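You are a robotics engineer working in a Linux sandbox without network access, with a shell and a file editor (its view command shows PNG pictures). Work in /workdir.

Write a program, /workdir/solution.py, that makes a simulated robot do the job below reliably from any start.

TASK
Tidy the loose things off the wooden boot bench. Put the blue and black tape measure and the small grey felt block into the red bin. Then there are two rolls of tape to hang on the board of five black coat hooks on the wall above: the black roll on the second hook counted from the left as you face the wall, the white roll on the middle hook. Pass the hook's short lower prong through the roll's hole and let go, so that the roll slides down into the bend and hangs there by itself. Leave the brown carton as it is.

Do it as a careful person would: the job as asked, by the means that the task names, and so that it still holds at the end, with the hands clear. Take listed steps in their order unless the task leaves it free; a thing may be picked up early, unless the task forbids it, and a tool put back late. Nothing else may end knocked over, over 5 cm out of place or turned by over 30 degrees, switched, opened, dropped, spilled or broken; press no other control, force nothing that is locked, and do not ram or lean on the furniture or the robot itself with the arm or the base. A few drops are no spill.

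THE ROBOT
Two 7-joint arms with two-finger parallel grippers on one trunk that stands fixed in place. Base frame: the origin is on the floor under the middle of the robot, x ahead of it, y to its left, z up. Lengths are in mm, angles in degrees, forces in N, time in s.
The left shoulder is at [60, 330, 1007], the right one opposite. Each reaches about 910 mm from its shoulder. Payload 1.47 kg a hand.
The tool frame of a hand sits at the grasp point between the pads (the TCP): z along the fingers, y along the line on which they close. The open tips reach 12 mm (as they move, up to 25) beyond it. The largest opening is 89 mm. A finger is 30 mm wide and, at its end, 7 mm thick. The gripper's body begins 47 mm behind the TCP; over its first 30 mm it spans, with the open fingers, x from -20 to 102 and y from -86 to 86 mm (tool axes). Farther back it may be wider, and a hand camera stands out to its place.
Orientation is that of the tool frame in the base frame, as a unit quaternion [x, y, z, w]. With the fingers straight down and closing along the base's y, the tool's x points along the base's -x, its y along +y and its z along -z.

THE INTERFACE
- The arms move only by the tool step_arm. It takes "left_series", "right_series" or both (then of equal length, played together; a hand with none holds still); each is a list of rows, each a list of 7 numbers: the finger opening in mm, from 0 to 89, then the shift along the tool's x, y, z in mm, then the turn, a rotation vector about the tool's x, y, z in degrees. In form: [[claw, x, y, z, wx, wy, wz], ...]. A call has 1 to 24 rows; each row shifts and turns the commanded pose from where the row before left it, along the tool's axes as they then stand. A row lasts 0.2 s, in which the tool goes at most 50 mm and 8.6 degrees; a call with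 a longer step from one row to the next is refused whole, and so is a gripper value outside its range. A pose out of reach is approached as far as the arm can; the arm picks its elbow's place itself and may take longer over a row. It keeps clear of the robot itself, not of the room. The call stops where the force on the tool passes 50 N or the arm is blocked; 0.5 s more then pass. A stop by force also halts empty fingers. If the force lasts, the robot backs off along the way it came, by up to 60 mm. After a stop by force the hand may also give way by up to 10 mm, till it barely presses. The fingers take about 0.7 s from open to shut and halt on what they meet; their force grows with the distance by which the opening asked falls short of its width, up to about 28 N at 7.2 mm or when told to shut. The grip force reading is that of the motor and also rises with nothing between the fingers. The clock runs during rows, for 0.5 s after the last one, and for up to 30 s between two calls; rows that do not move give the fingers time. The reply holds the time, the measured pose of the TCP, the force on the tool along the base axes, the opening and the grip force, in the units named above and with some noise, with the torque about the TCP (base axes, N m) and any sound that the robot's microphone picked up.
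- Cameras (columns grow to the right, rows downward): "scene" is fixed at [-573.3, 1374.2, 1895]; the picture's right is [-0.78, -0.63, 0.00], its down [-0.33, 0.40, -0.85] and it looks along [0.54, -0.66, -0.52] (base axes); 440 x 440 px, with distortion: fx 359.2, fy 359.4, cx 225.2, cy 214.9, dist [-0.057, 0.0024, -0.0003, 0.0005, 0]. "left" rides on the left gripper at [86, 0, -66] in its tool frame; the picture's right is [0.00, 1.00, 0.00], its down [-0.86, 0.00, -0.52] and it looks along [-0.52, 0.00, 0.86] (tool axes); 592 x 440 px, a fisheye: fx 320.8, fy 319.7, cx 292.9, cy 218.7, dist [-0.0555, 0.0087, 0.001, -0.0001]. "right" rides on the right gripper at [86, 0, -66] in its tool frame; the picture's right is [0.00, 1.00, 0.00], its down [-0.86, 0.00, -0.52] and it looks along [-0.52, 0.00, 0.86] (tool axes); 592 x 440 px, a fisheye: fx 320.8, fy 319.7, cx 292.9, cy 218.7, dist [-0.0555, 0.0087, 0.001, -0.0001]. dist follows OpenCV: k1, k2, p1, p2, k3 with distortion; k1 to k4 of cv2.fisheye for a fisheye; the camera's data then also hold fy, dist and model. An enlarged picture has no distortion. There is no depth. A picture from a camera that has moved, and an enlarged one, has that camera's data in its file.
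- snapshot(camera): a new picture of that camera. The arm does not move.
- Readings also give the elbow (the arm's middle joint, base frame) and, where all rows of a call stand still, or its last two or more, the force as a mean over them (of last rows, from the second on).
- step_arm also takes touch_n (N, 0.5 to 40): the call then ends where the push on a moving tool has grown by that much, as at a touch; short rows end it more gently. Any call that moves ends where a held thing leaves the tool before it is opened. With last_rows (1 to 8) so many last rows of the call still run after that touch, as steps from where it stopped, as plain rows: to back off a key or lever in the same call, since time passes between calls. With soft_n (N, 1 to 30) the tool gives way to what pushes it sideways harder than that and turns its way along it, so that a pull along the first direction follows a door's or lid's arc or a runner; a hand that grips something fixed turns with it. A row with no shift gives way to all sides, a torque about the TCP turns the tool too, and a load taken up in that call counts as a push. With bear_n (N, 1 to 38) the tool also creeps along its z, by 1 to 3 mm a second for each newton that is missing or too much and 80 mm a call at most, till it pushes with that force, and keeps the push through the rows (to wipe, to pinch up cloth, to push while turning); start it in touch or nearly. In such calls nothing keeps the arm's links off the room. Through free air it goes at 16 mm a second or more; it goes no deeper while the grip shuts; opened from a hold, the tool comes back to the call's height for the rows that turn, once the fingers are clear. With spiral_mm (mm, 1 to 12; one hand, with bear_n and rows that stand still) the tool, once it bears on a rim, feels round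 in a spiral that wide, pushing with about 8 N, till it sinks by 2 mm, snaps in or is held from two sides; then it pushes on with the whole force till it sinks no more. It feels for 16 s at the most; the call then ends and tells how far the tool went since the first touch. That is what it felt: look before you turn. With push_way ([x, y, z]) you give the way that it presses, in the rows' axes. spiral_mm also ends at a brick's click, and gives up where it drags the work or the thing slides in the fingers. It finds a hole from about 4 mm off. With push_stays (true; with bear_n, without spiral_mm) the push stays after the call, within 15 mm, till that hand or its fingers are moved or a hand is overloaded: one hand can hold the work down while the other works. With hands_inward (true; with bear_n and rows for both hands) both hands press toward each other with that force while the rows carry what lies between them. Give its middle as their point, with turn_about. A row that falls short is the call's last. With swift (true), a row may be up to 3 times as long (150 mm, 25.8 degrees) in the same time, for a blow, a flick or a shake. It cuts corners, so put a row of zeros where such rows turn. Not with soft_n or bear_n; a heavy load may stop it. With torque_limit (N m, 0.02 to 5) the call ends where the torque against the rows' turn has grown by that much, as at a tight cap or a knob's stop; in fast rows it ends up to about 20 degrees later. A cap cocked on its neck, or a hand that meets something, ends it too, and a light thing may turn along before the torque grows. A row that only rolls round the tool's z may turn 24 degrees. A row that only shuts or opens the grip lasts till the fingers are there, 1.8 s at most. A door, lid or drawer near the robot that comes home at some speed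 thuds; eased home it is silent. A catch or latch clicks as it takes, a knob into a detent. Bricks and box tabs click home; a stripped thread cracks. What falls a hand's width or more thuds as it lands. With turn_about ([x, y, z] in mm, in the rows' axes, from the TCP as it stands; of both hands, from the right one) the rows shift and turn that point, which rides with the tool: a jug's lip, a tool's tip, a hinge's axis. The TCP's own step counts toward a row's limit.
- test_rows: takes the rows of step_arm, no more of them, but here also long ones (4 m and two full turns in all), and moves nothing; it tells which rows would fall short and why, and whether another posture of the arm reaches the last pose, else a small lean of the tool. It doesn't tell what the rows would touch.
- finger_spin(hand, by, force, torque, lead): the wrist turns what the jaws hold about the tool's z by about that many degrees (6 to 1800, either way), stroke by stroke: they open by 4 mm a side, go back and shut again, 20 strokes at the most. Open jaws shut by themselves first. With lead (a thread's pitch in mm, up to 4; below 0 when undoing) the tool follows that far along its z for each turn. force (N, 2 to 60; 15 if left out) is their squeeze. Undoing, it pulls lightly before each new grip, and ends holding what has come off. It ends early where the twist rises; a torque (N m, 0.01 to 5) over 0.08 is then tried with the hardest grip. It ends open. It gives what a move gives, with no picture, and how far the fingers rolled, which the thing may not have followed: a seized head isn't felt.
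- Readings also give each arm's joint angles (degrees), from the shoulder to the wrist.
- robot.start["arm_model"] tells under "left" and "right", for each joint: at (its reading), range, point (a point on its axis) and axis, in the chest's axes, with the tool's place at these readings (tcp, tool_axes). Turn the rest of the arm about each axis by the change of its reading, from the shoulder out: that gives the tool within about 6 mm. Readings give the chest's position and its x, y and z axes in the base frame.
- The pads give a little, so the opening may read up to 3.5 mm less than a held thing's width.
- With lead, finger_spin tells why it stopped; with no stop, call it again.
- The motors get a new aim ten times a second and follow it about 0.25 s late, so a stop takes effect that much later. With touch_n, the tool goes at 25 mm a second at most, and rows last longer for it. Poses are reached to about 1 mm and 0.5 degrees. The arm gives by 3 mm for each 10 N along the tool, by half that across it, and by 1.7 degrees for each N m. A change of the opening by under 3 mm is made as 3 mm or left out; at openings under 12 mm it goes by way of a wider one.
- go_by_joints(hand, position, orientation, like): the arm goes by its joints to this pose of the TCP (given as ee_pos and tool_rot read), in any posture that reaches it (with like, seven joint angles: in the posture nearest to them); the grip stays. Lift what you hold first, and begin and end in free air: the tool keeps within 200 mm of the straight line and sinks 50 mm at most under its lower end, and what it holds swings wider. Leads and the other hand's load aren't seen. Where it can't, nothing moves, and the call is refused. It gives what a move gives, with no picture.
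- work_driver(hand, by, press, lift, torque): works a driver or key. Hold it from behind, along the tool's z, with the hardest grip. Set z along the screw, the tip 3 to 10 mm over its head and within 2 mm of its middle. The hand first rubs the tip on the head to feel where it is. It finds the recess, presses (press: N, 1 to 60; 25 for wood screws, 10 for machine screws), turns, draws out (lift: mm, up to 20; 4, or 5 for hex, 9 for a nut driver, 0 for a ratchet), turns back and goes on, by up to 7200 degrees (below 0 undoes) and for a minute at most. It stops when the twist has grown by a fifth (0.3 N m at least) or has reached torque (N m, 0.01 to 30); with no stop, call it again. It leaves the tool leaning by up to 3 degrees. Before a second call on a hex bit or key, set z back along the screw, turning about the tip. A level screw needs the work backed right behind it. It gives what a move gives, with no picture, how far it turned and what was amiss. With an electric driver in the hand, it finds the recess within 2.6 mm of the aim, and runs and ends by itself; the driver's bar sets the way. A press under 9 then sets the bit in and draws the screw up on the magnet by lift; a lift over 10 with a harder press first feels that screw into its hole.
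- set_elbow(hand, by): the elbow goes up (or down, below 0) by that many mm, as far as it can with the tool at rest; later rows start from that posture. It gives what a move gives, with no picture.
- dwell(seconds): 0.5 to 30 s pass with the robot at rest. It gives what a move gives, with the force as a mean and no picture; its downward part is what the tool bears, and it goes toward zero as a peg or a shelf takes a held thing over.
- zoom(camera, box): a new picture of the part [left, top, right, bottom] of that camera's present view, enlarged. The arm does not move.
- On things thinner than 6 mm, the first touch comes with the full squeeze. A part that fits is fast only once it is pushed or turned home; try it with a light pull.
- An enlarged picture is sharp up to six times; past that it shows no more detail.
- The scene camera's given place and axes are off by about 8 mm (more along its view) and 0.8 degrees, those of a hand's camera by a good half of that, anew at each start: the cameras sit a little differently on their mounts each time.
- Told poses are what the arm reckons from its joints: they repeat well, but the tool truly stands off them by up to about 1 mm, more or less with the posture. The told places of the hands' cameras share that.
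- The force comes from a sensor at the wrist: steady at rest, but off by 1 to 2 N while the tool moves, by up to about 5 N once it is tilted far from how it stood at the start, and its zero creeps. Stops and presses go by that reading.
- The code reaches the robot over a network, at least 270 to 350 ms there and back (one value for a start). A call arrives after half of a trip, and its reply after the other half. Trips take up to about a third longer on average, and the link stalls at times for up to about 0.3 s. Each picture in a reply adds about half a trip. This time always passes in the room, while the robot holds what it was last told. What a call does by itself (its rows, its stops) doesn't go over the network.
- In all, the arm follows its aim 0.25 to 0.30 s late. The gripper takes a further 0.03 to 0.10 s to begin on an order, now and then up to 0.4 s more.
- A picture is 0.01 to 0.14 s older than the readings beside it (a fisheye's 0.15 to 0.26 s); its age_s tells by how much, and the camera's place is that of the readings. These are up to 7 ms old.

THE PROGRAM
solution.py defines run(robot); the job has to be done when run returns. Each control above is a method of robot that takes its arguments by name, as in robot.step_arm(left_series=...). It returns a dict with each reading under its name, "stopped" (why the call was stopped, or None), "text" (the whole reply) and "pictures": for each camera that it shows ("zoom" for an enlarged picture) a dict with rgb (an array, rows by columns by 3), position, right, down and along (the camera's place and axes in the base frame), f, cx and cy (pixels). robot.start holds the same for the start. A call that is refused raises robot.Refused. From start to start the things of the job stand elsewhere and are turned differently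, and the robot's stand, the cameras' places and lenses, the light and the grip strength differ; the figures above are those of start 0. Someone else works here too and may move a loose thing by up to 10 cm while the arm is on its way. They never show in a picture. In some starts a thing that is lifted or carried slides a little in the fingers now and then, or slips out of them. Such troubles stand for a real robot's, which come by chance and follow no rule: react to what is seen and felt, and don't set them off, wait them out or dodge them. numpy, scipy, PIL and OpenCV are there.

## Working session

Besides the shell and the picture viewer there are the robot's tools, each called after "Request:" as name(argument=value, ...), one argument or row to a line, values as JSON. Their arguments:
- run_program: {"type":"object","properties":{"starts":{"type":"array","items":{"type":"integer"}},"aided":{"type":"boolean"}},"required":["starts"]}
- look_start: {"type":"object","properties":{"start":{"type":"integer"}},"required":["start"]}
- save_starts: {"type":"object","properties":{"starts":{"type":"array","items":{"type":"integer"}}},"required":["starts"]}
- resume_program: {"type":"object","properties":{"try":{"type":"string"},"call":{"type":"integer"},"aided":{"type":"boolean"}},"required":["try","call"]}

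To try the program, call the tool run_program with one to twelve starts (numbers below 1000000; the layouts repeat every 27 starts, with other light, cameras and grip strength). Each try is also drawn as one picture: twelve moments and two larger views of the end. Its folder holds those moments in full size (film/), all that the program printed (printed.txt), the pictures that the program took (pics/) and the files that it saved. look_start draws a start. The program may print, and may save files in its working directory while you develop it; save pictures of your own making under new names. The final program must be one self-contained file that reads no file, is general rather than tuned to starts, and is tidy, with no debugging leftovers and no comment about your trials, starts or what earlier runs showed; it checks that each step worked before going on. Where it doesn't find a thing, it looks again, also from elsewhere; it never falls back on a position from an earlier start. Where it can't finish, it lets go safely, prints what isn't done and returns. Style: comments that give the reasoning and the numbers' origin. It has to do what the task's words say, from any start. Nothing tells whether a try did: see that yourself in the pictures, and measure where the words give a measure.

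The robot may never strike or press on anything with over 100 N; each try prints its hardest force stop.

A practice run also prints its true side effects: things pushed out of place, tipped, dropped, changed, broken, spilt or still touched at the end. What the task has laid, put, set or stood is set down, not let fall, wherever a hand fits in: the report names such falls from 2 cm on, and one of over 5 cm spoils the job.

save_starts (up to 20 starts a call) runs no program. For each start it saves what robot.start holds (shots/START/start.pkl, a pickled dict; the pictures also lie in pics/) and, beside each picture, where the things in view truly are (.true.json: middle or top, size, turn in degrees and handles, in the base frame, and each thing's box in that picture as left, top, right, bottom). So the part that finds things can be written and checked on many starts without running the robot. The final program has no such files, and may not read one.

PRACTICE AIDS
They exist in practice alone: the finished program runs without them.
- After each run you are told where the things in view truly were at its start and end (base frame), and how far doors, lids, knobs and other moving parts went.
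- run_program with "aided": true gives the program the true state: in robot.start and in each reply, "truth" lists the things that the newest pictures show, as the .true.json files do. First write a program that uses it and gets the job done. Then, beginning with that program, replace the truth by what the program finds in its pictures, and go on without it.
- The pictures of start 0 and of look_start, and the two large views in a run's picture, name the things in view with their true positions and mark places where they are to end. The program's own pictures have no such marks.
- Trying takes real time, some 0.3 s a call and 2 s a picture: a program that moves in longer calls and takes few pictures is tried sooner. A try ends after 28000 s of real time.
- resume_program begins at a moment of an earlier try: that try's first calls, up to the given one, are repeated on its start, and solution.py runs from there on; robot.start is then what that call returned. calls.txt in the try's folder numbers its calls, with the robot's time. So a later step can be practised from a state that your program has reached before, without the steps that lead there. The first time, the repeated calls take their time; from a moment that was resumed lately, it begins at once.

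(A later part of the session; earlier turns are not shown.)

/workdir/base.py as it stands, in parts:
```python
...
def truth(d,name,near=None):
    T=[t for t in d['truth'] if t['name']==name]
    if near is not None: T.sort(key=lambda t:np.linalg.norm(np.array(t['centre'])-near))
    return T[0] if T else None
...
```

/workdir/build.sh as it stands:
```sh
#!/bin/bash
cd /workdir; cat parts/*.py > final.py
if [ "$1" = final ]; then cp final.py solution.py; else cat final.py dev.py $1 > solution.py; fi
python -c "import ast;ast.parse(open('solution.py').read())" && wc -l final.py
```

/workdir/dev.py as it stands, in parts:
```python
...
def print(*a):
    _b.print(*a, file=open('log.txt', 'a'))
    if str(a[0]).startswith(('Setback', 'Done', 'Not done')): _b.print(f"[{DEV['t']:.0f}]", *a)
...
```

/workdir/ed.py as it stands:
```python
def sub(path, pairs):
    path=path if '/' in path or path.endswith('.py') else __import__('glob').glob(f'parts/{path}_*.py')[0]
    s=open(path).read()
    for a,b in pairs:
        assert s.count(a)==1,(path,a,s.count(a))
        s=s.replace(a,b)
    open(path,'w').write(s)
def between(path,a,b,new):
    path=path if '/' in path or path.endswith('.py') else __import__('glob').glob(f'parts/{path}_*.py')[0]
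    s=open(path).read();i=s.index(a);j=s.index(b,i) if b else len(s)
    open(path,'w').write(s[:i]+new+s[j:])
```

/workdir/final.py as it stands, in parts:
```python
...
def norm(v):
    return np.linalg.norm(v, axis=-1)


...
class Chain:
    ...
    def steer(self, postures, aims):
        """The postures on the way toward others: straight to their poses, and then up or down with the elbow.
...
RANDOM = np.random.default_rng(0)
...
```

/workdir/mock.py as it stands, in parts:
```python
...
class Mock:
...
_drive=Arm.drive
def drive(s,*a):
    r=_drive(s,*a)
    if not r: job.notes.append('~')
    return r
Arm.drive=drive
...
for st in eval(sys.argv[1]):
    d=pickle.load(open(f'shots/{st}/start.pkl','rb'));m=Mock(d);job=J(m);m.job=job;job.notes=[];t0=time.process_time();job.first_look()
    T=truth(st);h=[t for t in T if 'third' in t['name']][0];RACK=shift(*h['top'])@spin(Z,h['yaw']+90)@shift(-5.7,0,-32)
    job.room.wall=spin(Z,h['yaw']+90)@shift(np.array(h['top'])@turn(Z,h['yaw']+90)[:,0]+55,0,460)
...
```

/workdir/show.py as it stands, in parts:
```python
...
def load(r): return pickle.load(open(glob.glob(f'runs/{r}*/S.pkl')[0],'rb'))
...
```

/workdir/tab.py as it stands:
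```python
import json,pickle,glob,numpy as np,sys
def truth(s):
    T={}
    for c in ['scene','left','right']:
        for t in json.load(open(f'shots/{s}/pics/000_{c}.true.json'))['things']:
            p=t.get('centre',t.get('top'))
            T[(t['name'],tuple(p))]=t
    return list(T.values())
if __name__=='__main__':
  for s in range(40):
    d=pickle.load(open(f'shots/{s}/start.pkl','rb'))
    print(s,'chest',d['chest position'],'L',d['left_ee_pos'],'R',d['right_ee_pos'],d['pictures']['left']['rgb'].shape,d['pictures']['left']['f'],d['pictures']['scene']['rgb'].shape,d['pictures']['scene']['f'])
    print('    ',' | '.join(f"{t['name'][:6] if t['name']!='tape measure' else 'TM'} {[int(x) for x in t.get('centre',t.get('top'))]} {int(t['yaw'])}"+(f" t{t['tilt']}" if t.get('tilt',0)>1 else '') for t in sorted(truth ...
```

```bash
cd /workdir && cat parts/c_vision.py parts/d_rack.py
```

```text
# ---------------------------------------------------------------------------------------------- pictures

def sample(image, pixels, outside=0.0):
    return map_coordinates(image, [pixels[..., 1], pixels[..., 0]], order=1, cval=outside)


class View:
    """A picture of a hand camera, with what is needed to measure in it."""

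    def __init__(self, picture, mount, cast):
        self.lens = picture
        self.pose = frame(np.c_[picture["right"], picture["down"], picture["along"]], picture["position"]) @ mount
        self.eye, self.from_base = origin(self.pose), inverse(self.pose)
        rgb = cv2.GaussianBlur(picture["rgb"].astype(np.float32), (0, 0), 0.7)
        self.red, self.green, self.blue = np.moveaxis(rgb / cast.astype(np.float32), -1, 0)
        rows, columns = np.indices(self.red.shape)
        self.hidden = np.hypot(columns - picture["cx"], rows - picture["cy"]) > picture["f"]  # the dark corners
        # Ratios of colours don't depend on the light. The offset of 10 keeps the grain of black things out.
        self.warmth = np.log((self.red + 10) / (self.blue + 10))    # 0 for grey, about 0.65 for the bench
        self.redness = np.log((self.red + 10) / (self.green + 10))  # about 0.25 for the bench, over 1 for the bin
        self.wood = (ramp(self.warmth, 0.3, 0.5) * ramp(self.redness, 0.6, 0.45)
                     * ramp(self.warmth - 2 * self.redness, -0.1, 0.05) * ramp(self.green, 35, 50))
        # The exposure changes from picture to picture, so brightness is told as a share of the bench's.
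        lit = self.green[self.wood > 0.9]
        self.level = self.green / (np.median(lit) if len(lit) > 500 else np.median(self.green) / 1.3)

    def project(self, points):
        """Pixels of points in the base frame, by the fisheye model of OpenCV."""
        lens, local = self.lens, carry(self.from_base, points)
        radius = norm(local[..., :2]) + 1e-9
        angle = np.minimum(np.arctan2(radius, local[..., 2]), 1.5)
        scale = angle * np.polyval([*lens["dist"][3::-1], 1], angle ** 2) / radius
        return local[..., :2] * scale[..., None] * (lens["f"], lens["fy"]) + (lens["cx"], lens["cy"])

    def region(self, points, grow=0, convex=True):
        """The mask of the pixels that some points enclose, grown by so many pixels."""
        corners = np.round(self.project(points) * 16).astype(np.int32)
        mask = cv2.fillPoly(np.zeros(self.red.shape, np.uint8), [cv2.convexHull(corners) if convex else corners], 1,
                            shift=4)
        return cv2.dilate(mask, np.ones((2 * grow + 1,) * 2, np.uint8)) > 0

    def pixels_per_mm(self, point):
        return self.lens["f"] / norm(point - self.eye)

    def paint(self, colour):
        """How surely each pixel has a colour, from 0 to 1."""
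        level, plain = self.level, ramp(self.warmth, 0.45, 0.2)
        if colour == "red":
            return ramp(self.redness, 0.55, 0.95)
        if colour == "blue":
            return ramp(self.warmth, -0.25, -0.5)
        if colour == "brown":
            return ramp(self.warmth, 0.58, 0.48) * ramp(self.redness, 0.08, 0.16) * ramp(level, 0.7, 0.85)
        if colour == "white":
            return ramp(self.warmth, 0.55, 0.3) * ramp(level, 0.55, 0.8)  # also in the hand's shadow
        if colour == "grey":
            grey = plain * ramp(level, 0.35, 0.55) * ramp(self.warmth, -0.6, -0.4)
            return cv2.morphologyEx(grey, cv2.MORPH_CLOSE, np.ones((9, 9), np.uint8))  # bridges the block's groove
        # The darker a black surface is, the more it takes on the tint of the bench or the bin.
        tinted = ramp(level, 0.35, 0.2) * ramp(self.redness + 3 * np.minimum(level, 0.2), 1.2, 1.0)
        if colour == "black":
            return np.maximum(plain * ramp(level, 0.7, 0.5), tinted)
        return np.max([plain * ramp(level, 0.55, 0.42), tinted, self.paint("blue")], 0)  # darker than any shadow


# An outline is an array of triples of points: one on an edge, one a little further along the edge, and one on
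# that side of the edge where the image that is searched is brighter.

def stroke(start, end, inward, count):
    start, end = np.array(start, float), np.array(end, float)
    points = start + (np.arange(count)[:, None] + 0.5) / count * (end - start)
    return np.stack([points, points + 0.1 * unit(end - start), points + inward], 1)


def hoop(radius, z, inward):
    """The outline of a circle. The bright side lies at a radius that is larger by `inward`."""
    points = circle(radius, z, 72)
    return np.stack([points, carry(spin(Z, 0.1), points), circle(radius + inward, z, 72)], 1)


def silhouette(hull, eye):
    """The outline of a convex solid as seen from a point, in order round it."""
    middle = hull.mean(0)
    sight = unit(middle - eye)
    across = unit(np.cross(sight, (0.36, 0.48, 0.8)))  # any direction across the line of sight will do
    flat = (hull - eye) @ np.c_[across, np.cross(sight, across)] / ((hull - eye) @ sight)[:, None]
    order = cv2.convexHull(flat.astype(np.float32), returnPoints=False).ravel()
    order = np.r_[order, order[0]]
    length = np.r_[0, np.cumsum(norm(np.diff(flat[order], axis=0)))]
    places = np.linspace(0, length[-1], 72, endpoint=False)
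    points, further = (np.stack([np.interp(at, length, axis) for axis in hull[order].T], 1)
                       for at in (places, places + 1e-4 * length[-1]))
    return np.stack([points, further, points + 0.05 * (middle - points)], 1)


def find_edges(view, image, outline, reach):
    """For each point of an outline in the base frame, the steepest fall of the image within `reach` pixels.

    Returns where it is, the outward normal, and the size of the fall: 0 where the place is hidden.
    """
    pixels, further, inside = np.moveaxis(view.project(outline), 1, 0)
    normal = unit((further - pixels)[:, ::-1] * (1, -1))
    normal *= np.sign(dot(pixels - inside, normal))[:, None]
    offsets = np.arange(-reach - 2, reach + 2.1, 0.5)
    probes = pixels[:, None] + offsets[:, None] * normal[:, None]
    fall = -gaussian_filter1d(sample(image, probes), 1.6, order=1, axis=1, mode="nearest")
    blocked = sample(view.hidden.view(np.uint8), probes, outside=1)
    fall[cv2.dilate(blocked, np.ones((1, 9), np.uint8)) > 0] = 0
    best = 4 + (fall * (1 - 0.3 * np.abs(offsets) / reach))[:, 4:-4].argmax(1)  # of two edges, take the nearer
    before, peak, after = (fall[np.arange(len(best)), best + k] for k in (-1, 0, 1))
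    offset = offsets[best] + 0.5 * np.clip(0.5 * (after - before) / np.maximum(2 * peak - before - after, 1e-6), -1, 1)
    return pixels + offset[:, None] * normal, normal, np.maximum(peak, 0) * 6  # a clean step of 1 gives about 1


def align(view, image, outline_from, start, spread, reaches, noise=0.7):
    """Move a model from the pose `start` till its outline lies on the edges of an image.

    outline_from(eye) gives the outline in the model's frame. `spread` tells how far off each of the three shifts
    and three turns may be, and `noise` how far off an edge may be, in pixels. The edges are sought anew for each
    of `reaches`. Returns the pose and the share of the outline that lies on an edge in the end.
    """
    spread, state = np.asarray(spread, float), np.zeros(6)
    nudges = np.vstack([np.zeros(6), 1e-3 * np.eye(6)])
    for reach in reaches:
        pose = start @ twist(state * spread)
        outline = outline_from(carry(inverse(pose), view.eye))
        edges, normal, strength = find_edges(view, image, carry(pose, outline), reach)
        for _ in range(3):
            misses = dot(view.project(carry(start @ twist((state + nudges) * spread), outline[:, 0])) - edges, normal)
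            miss, slope = misses[0], (misses[1:] - misses[0]) / 1e-3
            weight = ramp(strength, 0.1, 0.5) / (1 + (miss / (0.3 * reach)) ** 2) / noise ** 2  # forgives outliers
            state -= np.linalg.solve((slope * weight) @ slope.T + np.eye(6), (slope * weight) @ miss + state)
    return start @ twist(state * spread), np.mean((strength > 0.25) & (np.abs(miss) < 1.2))


def calibrate(picture, tool, opening, cast):
    """The small error of a hand camera's mount, as a pose in its own axes, from where it sees the open fingers."""
    view, pad = View(picture, np.eye(4), cast), opening / 2
    # The edges of a wide open finger against the background: the pad's end and far side, the tip's end and back.
    edges = np.vstack([stroke((11, pad, 10.58), (-11, pad, 10.58), (0, -1, 1), 10),
                       stroke((-14.23, pad, 6.6), (-14.23, pad, -24.4), (-1, -1, 0), 14),
                       stroke((15.77, pad + 3, 9.69), (15.77, pad + 5.5, 9.69), (1, 0, 1), 5),
                       stroke((15.77, pad + 6.9, 7.7), (15.77, pad + 6.9, -0.3), (0, 1, 0), 7)])
    outline = carry(view.from_base @ tool, np.vstack([edges, edges * (1, -1, 1)]))
    image = view.green / 80
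    # The mount can be off by more than a fingertip is thick, so a coarse search over shifts comes first.
    steps = np.arange(-12, 12.1, 1.5)
    starts = view.pose @ shift(*grid(steps, steps, 1.5 * steps))
    pixels, _, inside = np.moveaxis(view.project(carry(view.pose, outline)), 1, 0)
    moved, toward = view.project(carry(starts, outline[:, 0])), 4 * unit(inside - pixels)
    start = starts[(sample(image, moved + toward) - sample(image, moved - toward)).sum(1).argmax()]
    seen, support = align(view, image, lambda eye: outline, start, (4, 4, 6, 0.3, 0.3, 0.3), (7, 4, 3), noise=0.45)
    return inverse(seen) @ view.pose if support > 0.6 else np.eye(4)


# ---------------------------------------------------------------------------------------------- the bench

def find_wall(views):
    """The wall's frame: it runs along the far side of the strip that holds the most wood."""
    points = np.c_[(*grid(np.arange(-400, 1300, 10.0), np.arange(-1300, 1300, 10.0), [BENCH_TOP]),)]
    wood = points[np.max([sample(view.wood * ~view.hidden, view.project(points)) for view in views], 0) > 0.5]
    if len(wood) < 1000:  # a fifth of the bench
        return None
    strip = np.r_[-np.ones(4), np.ones(round(BENCH_DEPTH / 10)), -np.ones(4)]
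    fits = []
    for yaw in np.arange(-90, 90.1, 1.0):
        votes = np.correlate(np.histogram(wood @ turn(Z, yaw)[:, 0], np.arange(-200, 1600, 10))[0], strip)
        fits.append((votes.max(), yaw, -200 + 10 * (votes.argmax() + 4) + BENCH_DEPTH + BENCH_GAP))
    _, yaw, distance = max(fits)
    rough = spin(Z, yaw) @ shift(distance, 0, BENCH_TOP)
    return max((refit_wall(view, rough, 2.0) for view in views), key=lambda fit: fit[1])[0]


def refit_wall(view, wall, yaw_spread):
    """The wall's frame, fitted to the two long edges of the bench near the camera, and the fit's support."""
    near = carry(inverse(wall), view.eye)
    span, far = 1.2 * near[2], -BENCH_GAP
    outline = np.vstack([stroke((far, -span, 0), (far, span, 0), -X, 80),
                         stroke((far - BENCH_DEPTH, -span, 0), (far - BENCH_DEPTH, span, 0), X, 20)])
    start = wall @ shift(y=near[1])
    reach = 15 * view.pixels_per_mm(origin(start))
    fit, support = align(view, view.wood, lambda eye: outline, start, (10, 0, 0, 0, 0, yaw_spread),
                         (max(reach, 5), 5, 3), noise=2.0)
    return (fit @ shift(y=-near[1]) if support > 0.2 else wall), support


def thing_outline(shape, eye):
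    outline = silhouette(shape.hull, eye)
    if shape is BIN:  # one of its ends is 24 mm lower
        outline[(outline[:, 0, 1] < -99) & (outline[:, 0, 2] > 59) & (np.abs(outline[:, 0, 0]) < 72)] -= 24 * Z
    return np.vstack([outline, hoop(ROLL_CORE, ROLL_WIDTH, 1)]) if shape is ROLL else outline


def match(view, paint, shape, pose):
    """How well a shape in a pose explains the paint, up to 1, and the share of the shape that is in view."""
    rim = carry(pose, thing_outline(shape, carry(inverse(pose), view.eye))[:72, 0])
    inside = view.region(rim, convex=False)
    around = view.region(rim, int(8 * view.pixels_per_mm(origin(pose))) + 1, convex=False) & ~inside
    area = cv2.contourArea(view.project(rim).astype(np.float32))
    in_view = min((inside & ~view.hidden).sum() / max(area, 1), 1)
    if shape is ROLL:  # the sides of a roll take on the colour of the bench, so only its top is judged
        hole = view.region(carry(pose, circle(ROLL_CORE, ROLL_WIDTH)))
        inside, around = view.region(carry(pose, circle(ROLL_OUT, ROLL_WIDTH))) & ~hole, around | hole
    inside, around = inside & ~view.hidden, around & ~view.hidden
    if inside.sum() < 20 or around.sum() < 20:
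        return 0.0, 0.0
    return paint[inside].mean() - paint[around].mean(), in_view


def bench_region(view, room):
    """Note how far along the wall a view shows the bench, and return the mask of its top."""
    xs = np.linspace(-BENCH_GAP - BENCH_DEPTH + 4, -BENCH_GAP - 3, 36)
    pixels = view.project(carry(room.wall, np.c_[(*grid(xs, STRIPS, [0]),)])).reshape(len(xs), len(STRIPS), 2)
    lit_wood = view.wood * (view.warmth > 0.53) * (view.level > 0.72)  # this leaves out the carton
    shown, wood = (sample(image * ~view.hidden, pixels).mean(0) for image in (1.0, lit_wood))
    room.benched |= wood > 0.05 + 0.25 * shown
    if not room.benched.any():
        raise Setback("the bench's top was not found")
    low, high = room.bench_ends()
    corners = [(xs[0], low, 0), (xs[0], high, 0), (xs[-1], high, 0), (xs[-1], low, 0), (xs[0], low, 0)]
    return view.region(carry(room.wall, np.vstack([np.linspace(a, b, 60) for a, b in itertools.pairwise(corners)])),
                       convex=False)


def likely_places(view, votes, wall, shape):
    """Up to four places on the bench where the votes for a colour gather in a patch of a shape's size."""
    cell, (length, width, height) = 4.0, shape.size
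    xs, ys = np.arange(-BENCH_DEPTH - 20, -10, cell), np.arange(-1300, 1300, cell)
    level = height if shape is ROLL else (height + shape.hull[:, 2].mean()) / 2
    plan = sample(votes, view.project(carry(wall, np.c_[(*grid(xs, ys, [level]),)]))).reshape(len(xs), len(ys))
    radius = cell * norm(np.moveaxis(np.indices((67, 67)) - 33, 0, -1))
    if shape is ROLL:
        pattern = 1.0 * ((radius > ROLL_CORE) & (radius < ROLL_OUT)) - 0.3 * (radius < ROLL_IN - 4)
    else:
        pattern = 1.0 * (radius < (length + width) / 4)
    response = cv2.filter2D(plan, -1, pattern / pattern.clip(0).sum(), borderType=cv2.BORDER_CONSTANT)
    for _ in range(4):
        i, j = np.unravel_index(response.argmax(), response.shape)
        if response[i, j] < 0.1:
            return
        yield wall @ shift(xs[i], ys[j])
        response[np.hypot((xs - xs[i])[:, None], ys - ys[j]) < 0.4 * (length + width)] = 0


def locate(view, wall, on_bench, thing, tray):
    """The shape and pose of a thing that rests on the bench or in the bin, and how sure that is; or None."""
    paint = view.paint(thing.colour).astype(np.float32)
    # The wall and the floor are white, grey or black too, so these colours count only in front of the bench.
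    votes = np.where(on_bench | (thing.colour in ("red", "brown")), 1.3 * paint - 0.3, 0.3 * (paint - 1)) * ~view.hidden
    guesses = [] if thing.pose is None else [(thing.shape, thing.pose, 0.03)]
    if guesses and thing is tray:  # from afar, its two ends can't be told apart
        guesses.append((BIN, thing.pose @ spin(Z, 180), 0.02))
    for shape in thing.shapes:
        yaws = [0] if shape is ROLL else range(0, 360 if shape is BIN else 180, 30)
        doubt = 0.0 if shape is thing.shapes[0] else -0.1  # a thing is taken as fallen only if that fits clearly
        guesses += [(shape, place @ spin(Z, yaw), doubt)
                    for place in likely_places(view, votes, wall, shape) for yaw in yaws]
    best, found = 0.5, None
    for shape, pose, bonus in guesses:
        in_tray = thing is not tray and tray.pose is not None and tray.covers(origin(pose))
        if in_tray and unit(view.eye - origin(pose))[2] < 0.8:  # over 37 degrees off plumb, the bin's walls hide it
            continue
        pose = shift(z=BENCH_TOP + BIN_FLOOR * in_tray - origin(pose)[2]) @ pose
        reach = np.clip(0.25 * shape.size[0] * view.pixels_per_mm(origin(pose)), 4, 40)
        pose, _ = align(view, paint, lambda eye: thing_outline(shape, eye), pose,
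                        (20, 20, 0, 0, 0, 0 if shape is ROLL else 20), (reach, 0.6 * reach + 1, 0.3 * reach + 2, 3))
        score, in_view = match(view, paint, shape, pose)
        score += bonus + 0.1 * (in_view - 1)
        if score <= best or in_view < (0.25 if bonus > 0 else 0.5):
            continue
        if thing.colour != "blue and black" or view.paint("blue")[view.region(carry(pose, shape.hull))].sum() > 1:
            best, found = score, (shape, pose, in_view * min(score, 1))
    return found


# ---------------------------------------------------------------------------------------------- the hooks

def slab_outline(slab, eye, spacing):
    """The outline of a flat box on the wall: its front edges, or its back edges where a side face shows."""
    (low, high), edges = slab, []
    for axis, (side, inward) in itertools.product((1, 2), ((low, 1), (high, -1))):
        start, end = slab.copy()
        start[axis] = end[axis] = side[axis]
        start[0] = end[0] = high[0] if (side[axis] - eye[axis]) * inward > 0 else low[0]
        edges.append(stroke(start, end, inward * np.eye(3)[axis], int(norm(end - start) / spacing)))
    return np.vstack(edges)


def hook_outline(eye):
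    """The outline of one hook: that of its plate and its rods, as far as they don't cover one another."""
    rods = np.vstack([stroke((a[0], 0, a[1]), (b[0], 0, b[1]), 0, int(norm(np.subtract(a, b)) / 2.5))
                      for prong in PRONGS for a, b in itertools.pairwise(prong)])
    middle, further = rods[:, 0], rods[:, 1]
    aside = ROD * unit(np.cross(further - middle, middle - eye))
    outline = np.vstack([slab_outline(PLATE, eye, 3),
                         *(np.stack([middle + side, further + side, middle], 1) for side in (aside, -aside))])
    rays = unit(outline[:, 0] + 2.5 * unit(outline[:, 0] - outline[:, 2]) - eye)  # these pass just outside
    past_rods = norm(np.cross(rays[:, None], middle - eye)).min(1) > ROD + 1
    hits = eye + rays * (PLATE[0, 0] - eye[0]) / rays[:, :1]
    return outline[past_rods & ((hits < PLATE[0] - 1) | (hits > PLATE[1] + 1))[:, 1:].any(1)]


def refit_rack(view, rack, doubt):
    """The rack's frame, fitted to the hooks from a guess that is off by `doubt` mm at most.

    Also returns, for each hook, the share of its outline that is found in the picture.
    """
    def outlines(eye):
        return [hook_outline(eye - place) + place for place in HOOK_PITCH * np.arange(2, -3, -1)[:, None] * Y]

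    darkness = -np.log(view.red + 20)  # in red light the brown board stands out best from both wall and hooks
    reach = max(doubt * view.pixels_per_mm(origin(rack)), 4)
    rack, _ = align(view, darkness, lambda eye: np.vstack(outlines(eye)), rack, (doubt, doubt, doubt, 0, 0, 0.7),
                    (reach, 0.7 * reach + 1, 0.4 * reach + 1, 3, 2))
    shares = []
    for outline in outlines(carry(inverse(rack), view.eye)):
        edges, _, strength = find_edges(view, darkness, carry(rack, outline), 3)
        shares.append(np.mean((strength > 0.2) & (norm(edges - view.project(carry(rack, outline[:, 0]))) < 1.3)))
    return rack, np.array(shares)


def find_rack(view, wall):
    """The frame of the rack, or None, and how many of its hooks the view shows."""
    cell, (low, high) = 2.0, BOARD
    ys, zs = carry(inverse(wall), view.eye)[1] + np.arange(-900, 900, cell), np.arange(500, 1600, cell)
    pixels = view.project(carry(wall, np.c_[(*grid([low[0] - high[0]], ys, zs),)])).reshape(len(ys), len(zs), 2)
    shade = view.red / np.median(view.red[~view.hidden])  # the board has under 0.6 of the wall's red, a hook 0.2
    y, z = (np.abs(offset) * cell for offset in np.indices((401, 81)) - np.array([200, 40])[:, None, None])
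    middle = (low[2] + high[2]) / 2
    on_board = (y < high[1]) & (z < high[2] - middle)
    on_hook = (np.abs((y + 70) % HOOK_PITCH - 70) < PLATE[1, 1]) & (y < high[1]) & (z < 25)
    response = sum(cv2.filter2D(sample(image * ~view.hidden, pixels), -1, pattern, borderType=cv2.BORDER_CONSTANT)
                   for image, pattern in ((2 * ramp(shade, 0.75, 0.55) - 1, (on_board - 0.6 * ~on_board) / on_board.sum()),
                                          (ramp(shade, 0.3, 0.15), on_hook / on_hook.sum() - on_board / on_board.sum())))
    i, j = np.unravel_index(response.argmax(), response.shape)
    if response[i, j] < 0.8:
        return None, 0
    rack, shares = refit_rack(view, wall @ shift(-high[0], ys[i], zs[j] - middle), 10)
    return rack, (shares > 0.35).sum()


def refit_roll(view, guesses):
    """The pose of a roll that faces the camera, starting from the best of some guesses, and the fit's support.

    The card core is the only warm-coloured part of a roll, so the same test serves for black and for white.
    """
    core = view.red - view.blue  # unlike a ratio, a difference has its edge in the same place on either
    core /= max(np.median(core[view.warmth > 0.4]) if (view.warmth > 0.4).any() else 0, 10)
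    pose = guesses[len(guesses) // 2]
    eye = carry(inverse(pose), view.eye)
    rim = circle(ROLL_IN, ROLL_WIDTH, 36)
    far_side = dot(rim[:, :2], rim[:, :2] - eye[:2]) > 300  # where the inside of the core faces the camera
    lining = np.vstack([rim[far_side] - depth * Z for depth in (3, 12, 24, 36)])
    face = np.vstack([circle(radius, ROLL_WIDTH, 36) for radius in (42, 47)] + [circle(ROLL_IN, -8, 36)[far_side]])
    votes = (ramp(core, 0.2, 0.7) - 0.5) * ~view.hidden
    scores = [sample(votes, view.project(carry(guesses, points))).mean(-1) for points in (lining, face)]
    pose = guesses[(scores[0] - scores[1]).argmax()]

    def outline(eye):
        back = hoop(ROLL_IN - 0.3, 0, 1)  # the hole is a polygon inside its nominal circle
        crossing = back[:, 0] + (eye - back[:, 0]) * ROLL_WIDTH / eye[2]  # where the line of sight leaves the hole
        return np.vstack([hoop(ROLL_CORE, ROLL_WIDTH, -1), back[norm(crossing[:, :2]) < ROLL_IN - 3]])

    reach = 3 * view.pixels_per_mm(origin(pose))
    return align(view, core, outline, pose, (4, 4, 4, 4, 6, 0), (reach + 3, 0.6 * reach + 2, 4, 3))


# Depths on the way onto a hook. Its tip is met at -20; from 5 on the roll can't slide off it; at 12 it meets the root.
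SIGHTING, READY, NEAR, SECURE, HOME = -90.0, -55.0, -31.0, 5.0, 11.5
SIGHTING_LIFT = -70.0  # this much lower, the camera sees the whole hook over the roll's rim
RELEASE = 50.0         # the opening in which the roll can swing down without touching a finger


def threading_pose(hook, depth, lift=0.0, aside=0.0):
    """The roll's pose on its way onto a hook.

    Its wall (18 mm) has to pass between the tip of the lower prong and the upper prong, with about 2.5 mm of play.
    The gap runs 32 degrees downhill. `depth` counts along that, from where the middle of the wall is in the gap.
    """
    return hook @ shift(6.5, 0, 10.4) @ spin(Y, -58) @ shift(lift - 47, aside, -depth - ROLL_WIDTH / 2)


def hanging_pose(hook):
    """Where a roll comes to rest: on the tip and the root of the lower prong, tilted by 13 degrees."""
    return hook @ shift(5.7, 0, -38) @ spin(Y, -77) @ shift(z=-ROLL_WIDTH / 2)
```

```bash
cd /workdir && ./build.sh && (OMP_NUM_THREADS=1 python mock.py "[6]" -v > m0.txt 2>&1 & OMP_NUM_THREADS=1 python mock.py "[20]" -v > m1.txt 2>&1; wait); cut -c1-170 m0.txt | tail -70; echo ------; grep -n -B12 -A6 "fell short" m1.txt | cut -c1-170 | head -60
```

```text
1591 final.py
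      elbow right 8 [  29.   47.  -21.  120.   60.   24. -117.] margin 106
      rows right 9 [552.  93. 606.] margin 73
    travel right [572.  93. 606.] True cpu 0.2
  plan felt block right lean 20 yaw 98 cost 12 onward 24 12.0 cpu 1.2
    travel right [573.  92. 606.] True cpu 0.0
      rows right 23 [573.  92. 491.] margin 29
      rows right 8 [573.  92. 606.] margin 29
    route 24 0.1
      rows right 18 [ 553. -423.  640.] margin 66
      elbow right -34 [  19.   58.  -41.  104.   69.   59. -158.] margin 42
    travel right [ 593. -423.  610.] True cpu 0.3
    travel right [ 594. -423.  610.] True cpu 0.0
      rows right 13 [ 594. -423.  546.] margin 34
      rows right 13 [ 594. -423.  483.] margin 34
      rows right 6 [ 594. -423.  610.] margin 34
    route 37 0.6
      rows right 8 [ 487. -266.  899.] margin 38
      rows right 14 [ 327. -331. 1229.] margin 54
      elbow right -9 [  58.  -39.  -28.   99.  -19.  116. -152.] margin 53
    travel right [ 327. -331. 1229.] True cpu 0.8
    route 35 0.2
      rows left 24 [ 370.  220. 1380.] margin 44
      elbow left 32 [ 23. -46.  21. 150.  55. -53. -43.] margin 69
    travel left [ 370.  220. 1380.] True cpu 1.2
  plan black roll left lean 30 yaw 0 cost 0 onward 45 0.0 cpu 0.6
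    route 53 0.8
      rows left 9 [ 331.  -23. 1441.] margin 63
      rows left 20 [595. 351. 682.] margin 34
    travel left [588. 393. 608.] True cpu 1.2
  plan black roll left lean 30 yaw 0 cost 0 onward 45 0.0 cpu 0.1
    travel left [587. 393. 608.] True cpu 0.0
      rows left 23 [587. 393. 493.] margin 85
      rows left 8 [587. 393. 608.] margin 85
    route 44 1.1
      rows left 7 [575. 388. 797.] margin 88
      rows left 6 [614. 301. 933.] margin 105
      rows left 18 [ 475.  383. 1500.] margin 109
    travel left [ 495.  383. 1500.] True cpu 1.5
    travel left [ 562.  383. 1541.] True cpu 0.0
    travel left [ 562.  383. 1541.] True cpu 0.0
      rows left 14 [ 618.  383. 1505.] margin 90
      rows left 10 [ 560.  383. 1516.] margin 92
    travel left [ 494.  340. 1500.] True cpu 0.0
  plan white roll left lean 30 yaw 0 cost 0 onward 41 0.0 cpu 0.5
    route 43 0.6
      rows left 13 [ 578.  -54. 1114.] margin 109
      rows left 7 [599.  64. 824.] margin 98
      rows left 6 [589. 166. 608.] margin 92
    travel left [589. 166. 608.] True cpu 0.8
  plan white roll left lean 30 yaw 0 cost 0 onward 41 0.0 cpu 0.1
    travel left [587. 166. 608.] True cpu 0.0
      rows left 23 [587. 166. 493.] margin 86
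      rows left 8 [587. 166. 608.] margin 86
    route 54 1.0
      rows left 20 [ 569.   -3. 1172.] margin 24
      rows left 13 [ 475.  157. 1500.] margin 27
    travel left [ 495.  157. 1500.] True cpu 1.3
    travel left [ 560.  157. 1541.] True cpu 0.0
    travel left [ 560.  157. 1541.] True cpu 0.0
      rows left 14 [ 617.  157. 1506.] margin 74
      rows left 10 [ 560.  157. 1512.] margin 76
    travel left [ 494.  200. 1500.] True cpu 0.0
    route 56 0.7
      rows left 12 [ 485. -118. 1139.] margin 58
      rows left 6 [ 405.   12. 1045.] margin 94
      rows left 9 [ 343.  187. 1163.] margin 74
      elbow left 13 [  98.  -57.  -32.   96.  -35.  131. -126.] margin 54
    travel left [ 327.  330. 1230.] True cpu 1.1
6 ok [] t 276 swings [5, 2] low 24 cpu 17 out 0 [(40,623),(62,640),(121,0),(122,0)] ta:r0 ta:r0 fe:r12 fe:r12 bl:l0 bl:l0 wh:l0 wh:l0
[211.5 125.5  36.8   0.5] [323.3 236.4  56.    1.1]
------
```

```bash
cd /workdir && python - <<'E'
from ed import *
sub('mock.py',[("    d=pickle.load(open(f'shots/{st}/start.pkl','rb'));m=Mock(d)","    SEED=st//100;RANDOM=np.random.default_rng(st);R=np.random.default_rng(st+1)\n    d=pickle.load(open(f'shots/{st%100}/start.pkl','rb'));m=Mock(d)"),
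("T=truth(st)","T=truth(st%100)"),
("""    r=_drive(s,*a)
    if not r: job.notes.append('~')
""","""    q0=s.angles.copy();r=_drive(s,*a)
    if not r:
        job.notes.append('~')
        if V:
            P,f=a;tr=s.chain.steer(s.angles,P);fr=f(tr,relief=10);print('   CUT moved',norm(s.angles-q0).round(1),'n',len(P),'d0',norm(P[0]-s.angles).round(1),'near',norm(P-s.angles,).argmin(),'free',fr.all(1).astype(int),'err',norm(tr[:,-1]-P).round(),'step',norm(np.diff(P,axis=0)).round())
""")])
E
(OMP_NUM_THREADS=1 python mock.py "[6,106,11,111,16,116,17]" -v > m0.txt 2>&1 & OMP_NUM_THREADS=1 python mock.py "[20,120,220,18,118,24,124]" -v > m1.txt 2>&1; wait); grep -hE "^[0-9]+ (ok|MISS)" m0.txt m1.txt | cut -c1-200; grep -h -A1 CUT m0.txt m1.txt | cut -c1-700 | head -40
```

```text
6 ok [] t 272 swings [6, 0] low 28 cpu 16 out 0 [(40,623),(58,623),(123,0),(116,0)] ta:r0 ta:r0 fe:r12 fe:r12 bl:l0 bl:l0 wh:l0 wh:l0
106 ok [] t 278 swings [7, 3] low 7 cpu 19 out 0 [(40,623),(62,641),(141,0),(115,0)] ta:r0 ta:r0 fe:r18 fe:r18 ~ bl:l0 bl:l0 wh:l0 ~ wh:l0 ~
11 ok [] t 279 swings [4, 1] low 32 cpu 20 out 0 [(50,623),(52,606),(136,0),(134,0)] ta:r0 ~ ta:r0 fe:r37 fe:r37 ~ ~ ~ ~ ~ ~ ~ ~ x bl:l45 bl:l45 wh:l45 wh:l45 ~ ~
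111 ok [] t 289 swings [7, 2] low 31 cpu 20 out 0 [(50,623),(52,636),(116,0),(162,0)] ta:r0 ~ ta:r0 fe:r37 fe:r37 bl:l45 ~ bl:l45 wh:l45 ~ wh:l45 ~
16 ok [] t 276 swings [4, 2] low -11 cpu 25 out 0 [(41,623),(81,637),(116,0),(115,0)] ta:r16 ~ ta:r13 fe:r43 fe:r43 ~ ~ ~ ~ ~ ~ ~ ~ x ~ ~ ~ ~ ~ ~ ~ ~ x ~ ~ ~ ~ ~ ~ ~ ~ x ~ ~ ~ ~ ~ ~ ~ ~ x ~ ~ ~ ~ ~ ~ 
116 ok [] t 288 swings [3, 4] low -10 cpu 19 out 0 [(41,623),(65,670),(111,0),(183,0)] ta:r16 ta:r12 fe:r43 fe:r43 ~ ~ ~ ~ ~ ~ ~ ~ ~ ~ x bl:l0 bl:l0 wh:l0 wh:l0 ~ ~
17 ok [] t 328 swings [8, 4] low 20 cpu 30 out 0 [(102,649),(58,638),(115,0),(113,0)] ta:r0 ta:r0 ~ fe:r23 fe:r19 ~ ~ ~ bl:l0 bl:l0 wh:r0 wh:r0 ~
20 ok [] t 272 swings [7, 3] low 25 cpu 12 out 0 [(42,623),(36,606),(116,0),(116,0)] ta:r0 ~ ~ ta:r0 ~ fe:r0 fe:r0 bl:l0 bl:l0 wh:l0 wh:l0
120 ok [] t 270 swings [5, 3] low 23 cpu 15 out 0 [(32,645),(35,638),(116,0),(116,0)] ta:r0 ~ ~ ta:r0 fe:r6 fe:r6 ~ bl:l0 bl:l0 wh:l0 wh:l0
220 ok [] t 269 swings [8, 3] low 26 cpu 10 out 0 [(38,623),(36,606),(115,0),(116,0)] ta:r0 ta:r0 fe:r0 fe:r0 bl:l0 bl:l0 wh:l0 wh:l0
18 ok [] t 310 swings [6, 2] low 37 cpu 21 out 0 [(33,623),(39,636),(271,0),(134,0)] ta:r0 ta:r0 fe:r0 fe:r0 bl:l0 bl:l0 ~ ~ ~ ~ ~ ~ ~ ~ x bl:l0 bl:l0 ~ ~ wh:l0 wh:l0
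118 ok [] t 277 swings [7, 1] low 26 cpu 16 out 0 [(33,623),(39,636),(154,0),(141,0)] ta:r0 ta:r0 fe:r0 fe:r0 ~ bl:l0 bl:l0 ~ wh:l0 wh:l0
24 ok [] t 389 swings [9, 2] low 41 cpu 36 out 0 [(44,623),(78,602),(202,0),(116,0)] ta:r0 ~ ~ ~ ~ ~ ~ ~ ~ x ta:r0 ta:r6 NOWAY felt block fe:l44 ~ fe:l44 fe:r0 fe:r0 bl:l0 ~ bl:l0 ~ ~ ~ ~ ~ ~ ~ ~ x bl
124 ok [] t 332 swings [7, 0] low 30 cpu 29 out 0 [(44,623),(78,602),(116,0),(130,0)] ta:r0 ~ ta:r0 NOWAY felt block fe:l37 fe:l37 fe:r0 ~ ~ ~ ~ ~ ~ ~ ~ x fe:r0 bl:l0 bl:l0 ~ wh:l0 wh:l0
   CUT moved 69.7 n 29 d0 69.7 near 28 free [1 1 1 1 1 1 1 1 1 1 1 1 1 1 1 1 1 1 1 1 1 1 1 1 1 1 1 1 1] err [1. 1. 2. 2. 3. 3. 4. 4. 5. 5. 6. 6. 6. 6. 8. 8. 8. 8. 8. 8. 8. 8. 8. 8. 8. 8. 8. 9. 9.] step [6. 6. 6. 5. 5. 5. 5. 5. 5. 5. 4. 4. 5. 2. 5. 5. 5. 5. 5. 4. 4. 4. 4. 4. 4. 4. 4. 5.]
    route 4 0.0
--
   CUT moved 98.4 n 52 d0 98.4 near 44 free [0 0 0 0 0 0 0 0 0 0 0 0 0 1 1 1 1 1 1 1 1 1 1 1 1 1 1 1 1 1 1 1 1 1 1 1 1 1 1 1 1 1 1 1 1 1 1 1 1 1 1 1] err [244. 242. 241. 240. 238. 236. 234. 231. 228. 225. 221. 215.   3.   0.   0.   0.   0.   0.   0.  20.  17.  15.  13.  11.  10.   9.   8.   8.   7.   7.   8.   5.   3.   2.   0.   2.   4.   6.   8.   9.  10.  11.  11.
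  11.  11.  12.  12.  12.  12.  12.  12.  12.] step [ 5.  4.  4.  4.  4.  4.  4.  4.  4.  5.  5.  5.  6.  8.  8.  8.  5. 14. 18.  5.  5.  4.  4.  4.  3.  3.  3.  3.  4.  4.  3.  6.  6.  6.  6.  6.  6.  6.  6.  6.  6.  7.  7.  6.  6.  6.  6.  6.  6.  6.  6.]
--
   CUT moved 100.1 n 58 d0 100.1 near 22 free [0 0 0 0 0 0 0 0 0 0 0 0 0 0 0 0 0 0 0 0 0 1 1 1 0 0 0 0 0 0 0 0 0 0 0 0 0 0 0 0 0 0 0 0 0 0 0 0 0 0 0 0 0 0 0 0 0 0] err [  4.   3.   1.   0.   0.   0.   0.   0.   0.   0.   0.   0.   0.   0.   0.   0.   0.   0.   0.   0.   3.   3.   1.  18.  58.  56.  58.  58.  55.  51.  44.  37.  30.  23.  17.  23.  51.  55.  65. 127.   0.   0.   0.
  39.  58.  75.  81.  72.  48.  47.  52.   0. 790. 157. 162. 170. 177. 183.] step [ 3.  3.  3.  3.  3.  4.  4.  5.  5.  6.  7.  9. 10.  6.  6.  6.  5.  5.  5.  6.  9. 20. 10. 19.  4.  4.  4.  4.  4.  4.  5.  5.  8.  7.  6.  9.  8.  6.  5.  5.  5.  4.  4.  4.  4.  5.  5.  5.  1.  9.  8.  8.  7.  7.
--
   CUT moved 194.0 n 29 d0 194.0 near 25 free [1 1 1 1 1 1 1 1 1 1 1 1 1 1 1 1 1 1 1 1 1 1 1 1 1 1 1 1 1] err [ 1.  1.  1.  1.  1.  1.  1.  1.  1.  1.  1.  1.  1.  2.  2.  2.  2.  2.  2.  2.  2.  2.  2.  2.  2.  2. 10. 18. 26.] step [10.  9.  9.  9.  9.  9.  9.  9.  9.  9.  9.  9.  9.  9.  9.  9.  9.  9.  9.  9.  9.  9. 10. 10. 11.  8.  8.  8.]
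    route 1 0.0
--
   CUT moved 186.8 n 54 d0 186.8 near 51 free [1 1 1 1 1 1 1 1 1 1 1 1 1 1 1 1 1 1 1 1 1 1 1 1 1 1 1 1 1 1 1 1 1 1 1 1 1 1 1 1 1 1 1 1 1 1 1 1 1 1 1 1 1 1] err [22. 22. 29. 28. 27. 26. 25. 24. 23. 23. 22. 22. 22. 23. 20. 18. 16. 13. 11.  9.  8.  6.  5.  4.  3.  1.  0.  2.  5.  7.  9. 12.  8.  9. 10. 11.  0.  0.  0.  0.  0.  0.  0.  0.  0.  0.  0.  0.  0.  0.  0. 27. 27. 27.] step [6. 6. 5. 5. 5. 5. 5. 5. 5. 5. 5. 5. 6. 7. 6. 6. 6. 6. 6. 5. 5. 5. 5. 5. 6. 6. 6. 6. 7. 7. 7. 4. 8. 8. 8. 8. 8. 8. 8. 3. 8. 5. 5. 5. 5. 5. 5. 5. 5. 5. 5. 5. 5.]
    route 6 0.0
   CUT moved 0.0 n 6 d0 3.0 near 0 free [1 1 1 1 1 1] err [ 3. 11. 19. 27. 27. 27.] step [8. 8. 8. 5. 5.]
    route 6 0.0
   CUT moved 0.0 n 6 d0 3.0 near 0 free [1 1 1 1 1 1] err [ 3. 11. 19. 27. 27. 27.] step [8. 8. 8. 5. 5.]
    route 6 0.0
   CUT moved 0.0 n 6 d0 3.0 near 0 free [1 1 1 1 1 1] err [ 3. 11. 19. 27. 27. 27.] step [8. 8. 8. 5. 5.]
    route 6 0.0
   CUT moved 0.0 n 6 d0 3.0 near 0 free [1 1 1 1 1 1] err [ 3. 11. 19. 27. 27. 27.] step [8. 8. 8. 5. 5.]
    route 6 0.0
   CUT moved 0.0 n 6 d0 3.0 near 0 free [1 1 1 1 1 1] err [ 3. 11. 19. 27. 27. 27.] step [8. 8. 8. 5. 5.]
    route 6 0.0
   CUT moved 0.0 n 6 d0 3.0 near 0 free [1 1 1 1 1 1] err [ 3. 11. 19. 27. 27. 27.] step [8. 8. 8. 5. 5.]
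    route 6 0.0
   CUT moved 0.0 n 6 d0 3.0 near 0 free [1 1 1 1 1 1] err [ 3. 11. 19. 27. 27. 27.] step [8. 8. 8. 5. 5.]
    travel right [ 327. -330. 1229.] False cpu 1.5
--
   CUT moved 98.7 n 53 d0 98.7 near 34 free [1 1 1 1 1 1 1 1 1 1 1 1 1 1 1 1 1 1 1 1 1 1 1 1 1 1 1 1 1 1 1 1 1 1 1 1 1 1 1 1 1 1 1 1 1 1 1 1 1 1 1 1 1] err [ 5.  8. 10. 13. 15. 16. 17. 18. 19. 11.  4.  0.  0.  0.  0.  0.  0.  0.  0.  0.  0.  1.  0.  0.  0.  0.  0.  0.  0.  0.  3.  4.  4.  4. 11. 11. 11. 11. 27. 28. 28. 28. 29. 29. 29. 29. 29. 29. 30. 30. 30. 30. 30.] step [7. 7. 6. 6. 6. 6. 6. 5. 5. 5. 5. 8. 8. 5. 4. 4. 4. 4. 5. 8. 7. 6. 5. 5. 5. 4. 4. 4. 3. 3. 3. 3. 3. 3. 3. 3. 4. 6. 5. 5. 5. 4. 4. 4. 4. 4. 4. 4. 4. 4. 4. 4.]
    route 18 0.1
--
   CUT moved 89.2 n 46 d0 89.2 near 22 free [1 1 1 1 1 1 1 1 1 1 1 1 1 1 1 1 1 1 1 1 1 1 1 1 1 1 1 1 1 1 1 1 1 1 1 1 1 1 1 1 1 1 0 0 0 0] err [  6.   4.   3.   1.   0.   2.   3.   5.   6.   7.   9.  10.  11.   0.   0.   7.   7.   6.   6.   6.   6.   6.   8.  11.  36.  54.  52.  37.  61.  77.  88.  96. 102. 106. 109. 112. 112. 126. 137. 148. 157. 165. 173.
 180. 187. 193.] step [ 5.  5.  5.  5.  5.  5.  5.  5.  5.  5.  4.  4.  4.  5.  6.  6.  5.  5.  5.  5.  5.  6. 10. 16. 11.  4. 19. 12.  8.  7.  6.  6.  6.  5.  5.  4.  8.  8.  7.  7.  7.  6.  6.  6.  6.]
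--
   CUT moved 194.1 n 29 d0 194.1 near 25 free [1 1 1 1 1 1 1 1 1 1 1 1 1 1 1 1 1 1 1 1 1 1 1 1 1 1 1 1 1] err [ 0.  0.  0.  2.  2.  2.  2.  2.  2.  3.  3.  3.  3.  3.  3.  3.  3.  3.  3.  3.  3.  3.  3.  3.  3.  3. 11. 19. 27.] step [10.  9.  9.  9.  9.  9.  9.  9.  9.  9.  9.  9.  9.  9.  9.  9.  9.  9.  9.  9.  9.  9. 10. 10. 11.  8.  8.  8.]
    route 1 0.0
--
   CUT moved 151.9 n 90 d0 151.9 near 32 free [0 0 0 0 0 0 0 0 0 0 0 1 1 1 1 1 1 1 1 1 1 1 1 1 1 1 1 1 1 1 1 1 1 1 1 1 1 1 1 1 1 1 1 1 1 1 1 1 1 1 1 1 1 1 1 1 1 1 1 1 1 1 1 1 1 1 1 1 1 1 1 1 1 1 1 1 1 1 1 1 1 1 1 1 1 1 1 1 1 1] err [221. 211. 201. 190. 178. 164. 148. 130. 108. 101.  94.  88.  81.   5.   2.   2.   3.   5.   6.   8.   9.  10.  10.  11.  11.  12.  12.  12.  13.  13.   0.   0.   0.   0.   0.   0.   0.   0.   0.   0.   0.   0.   0.
   0.   0.   0.   0.   0.   0.   0.   0.   0.   0.   1.  84.  85.  86.  82.  84.  87.  90.  94.  99. 104. 110. 117. 124. 131. 138. 145. 151. 153. 161. 168. 174. 178. 182. 186. 188. 190. 188. 189. 189. 189. 188. 186.
```

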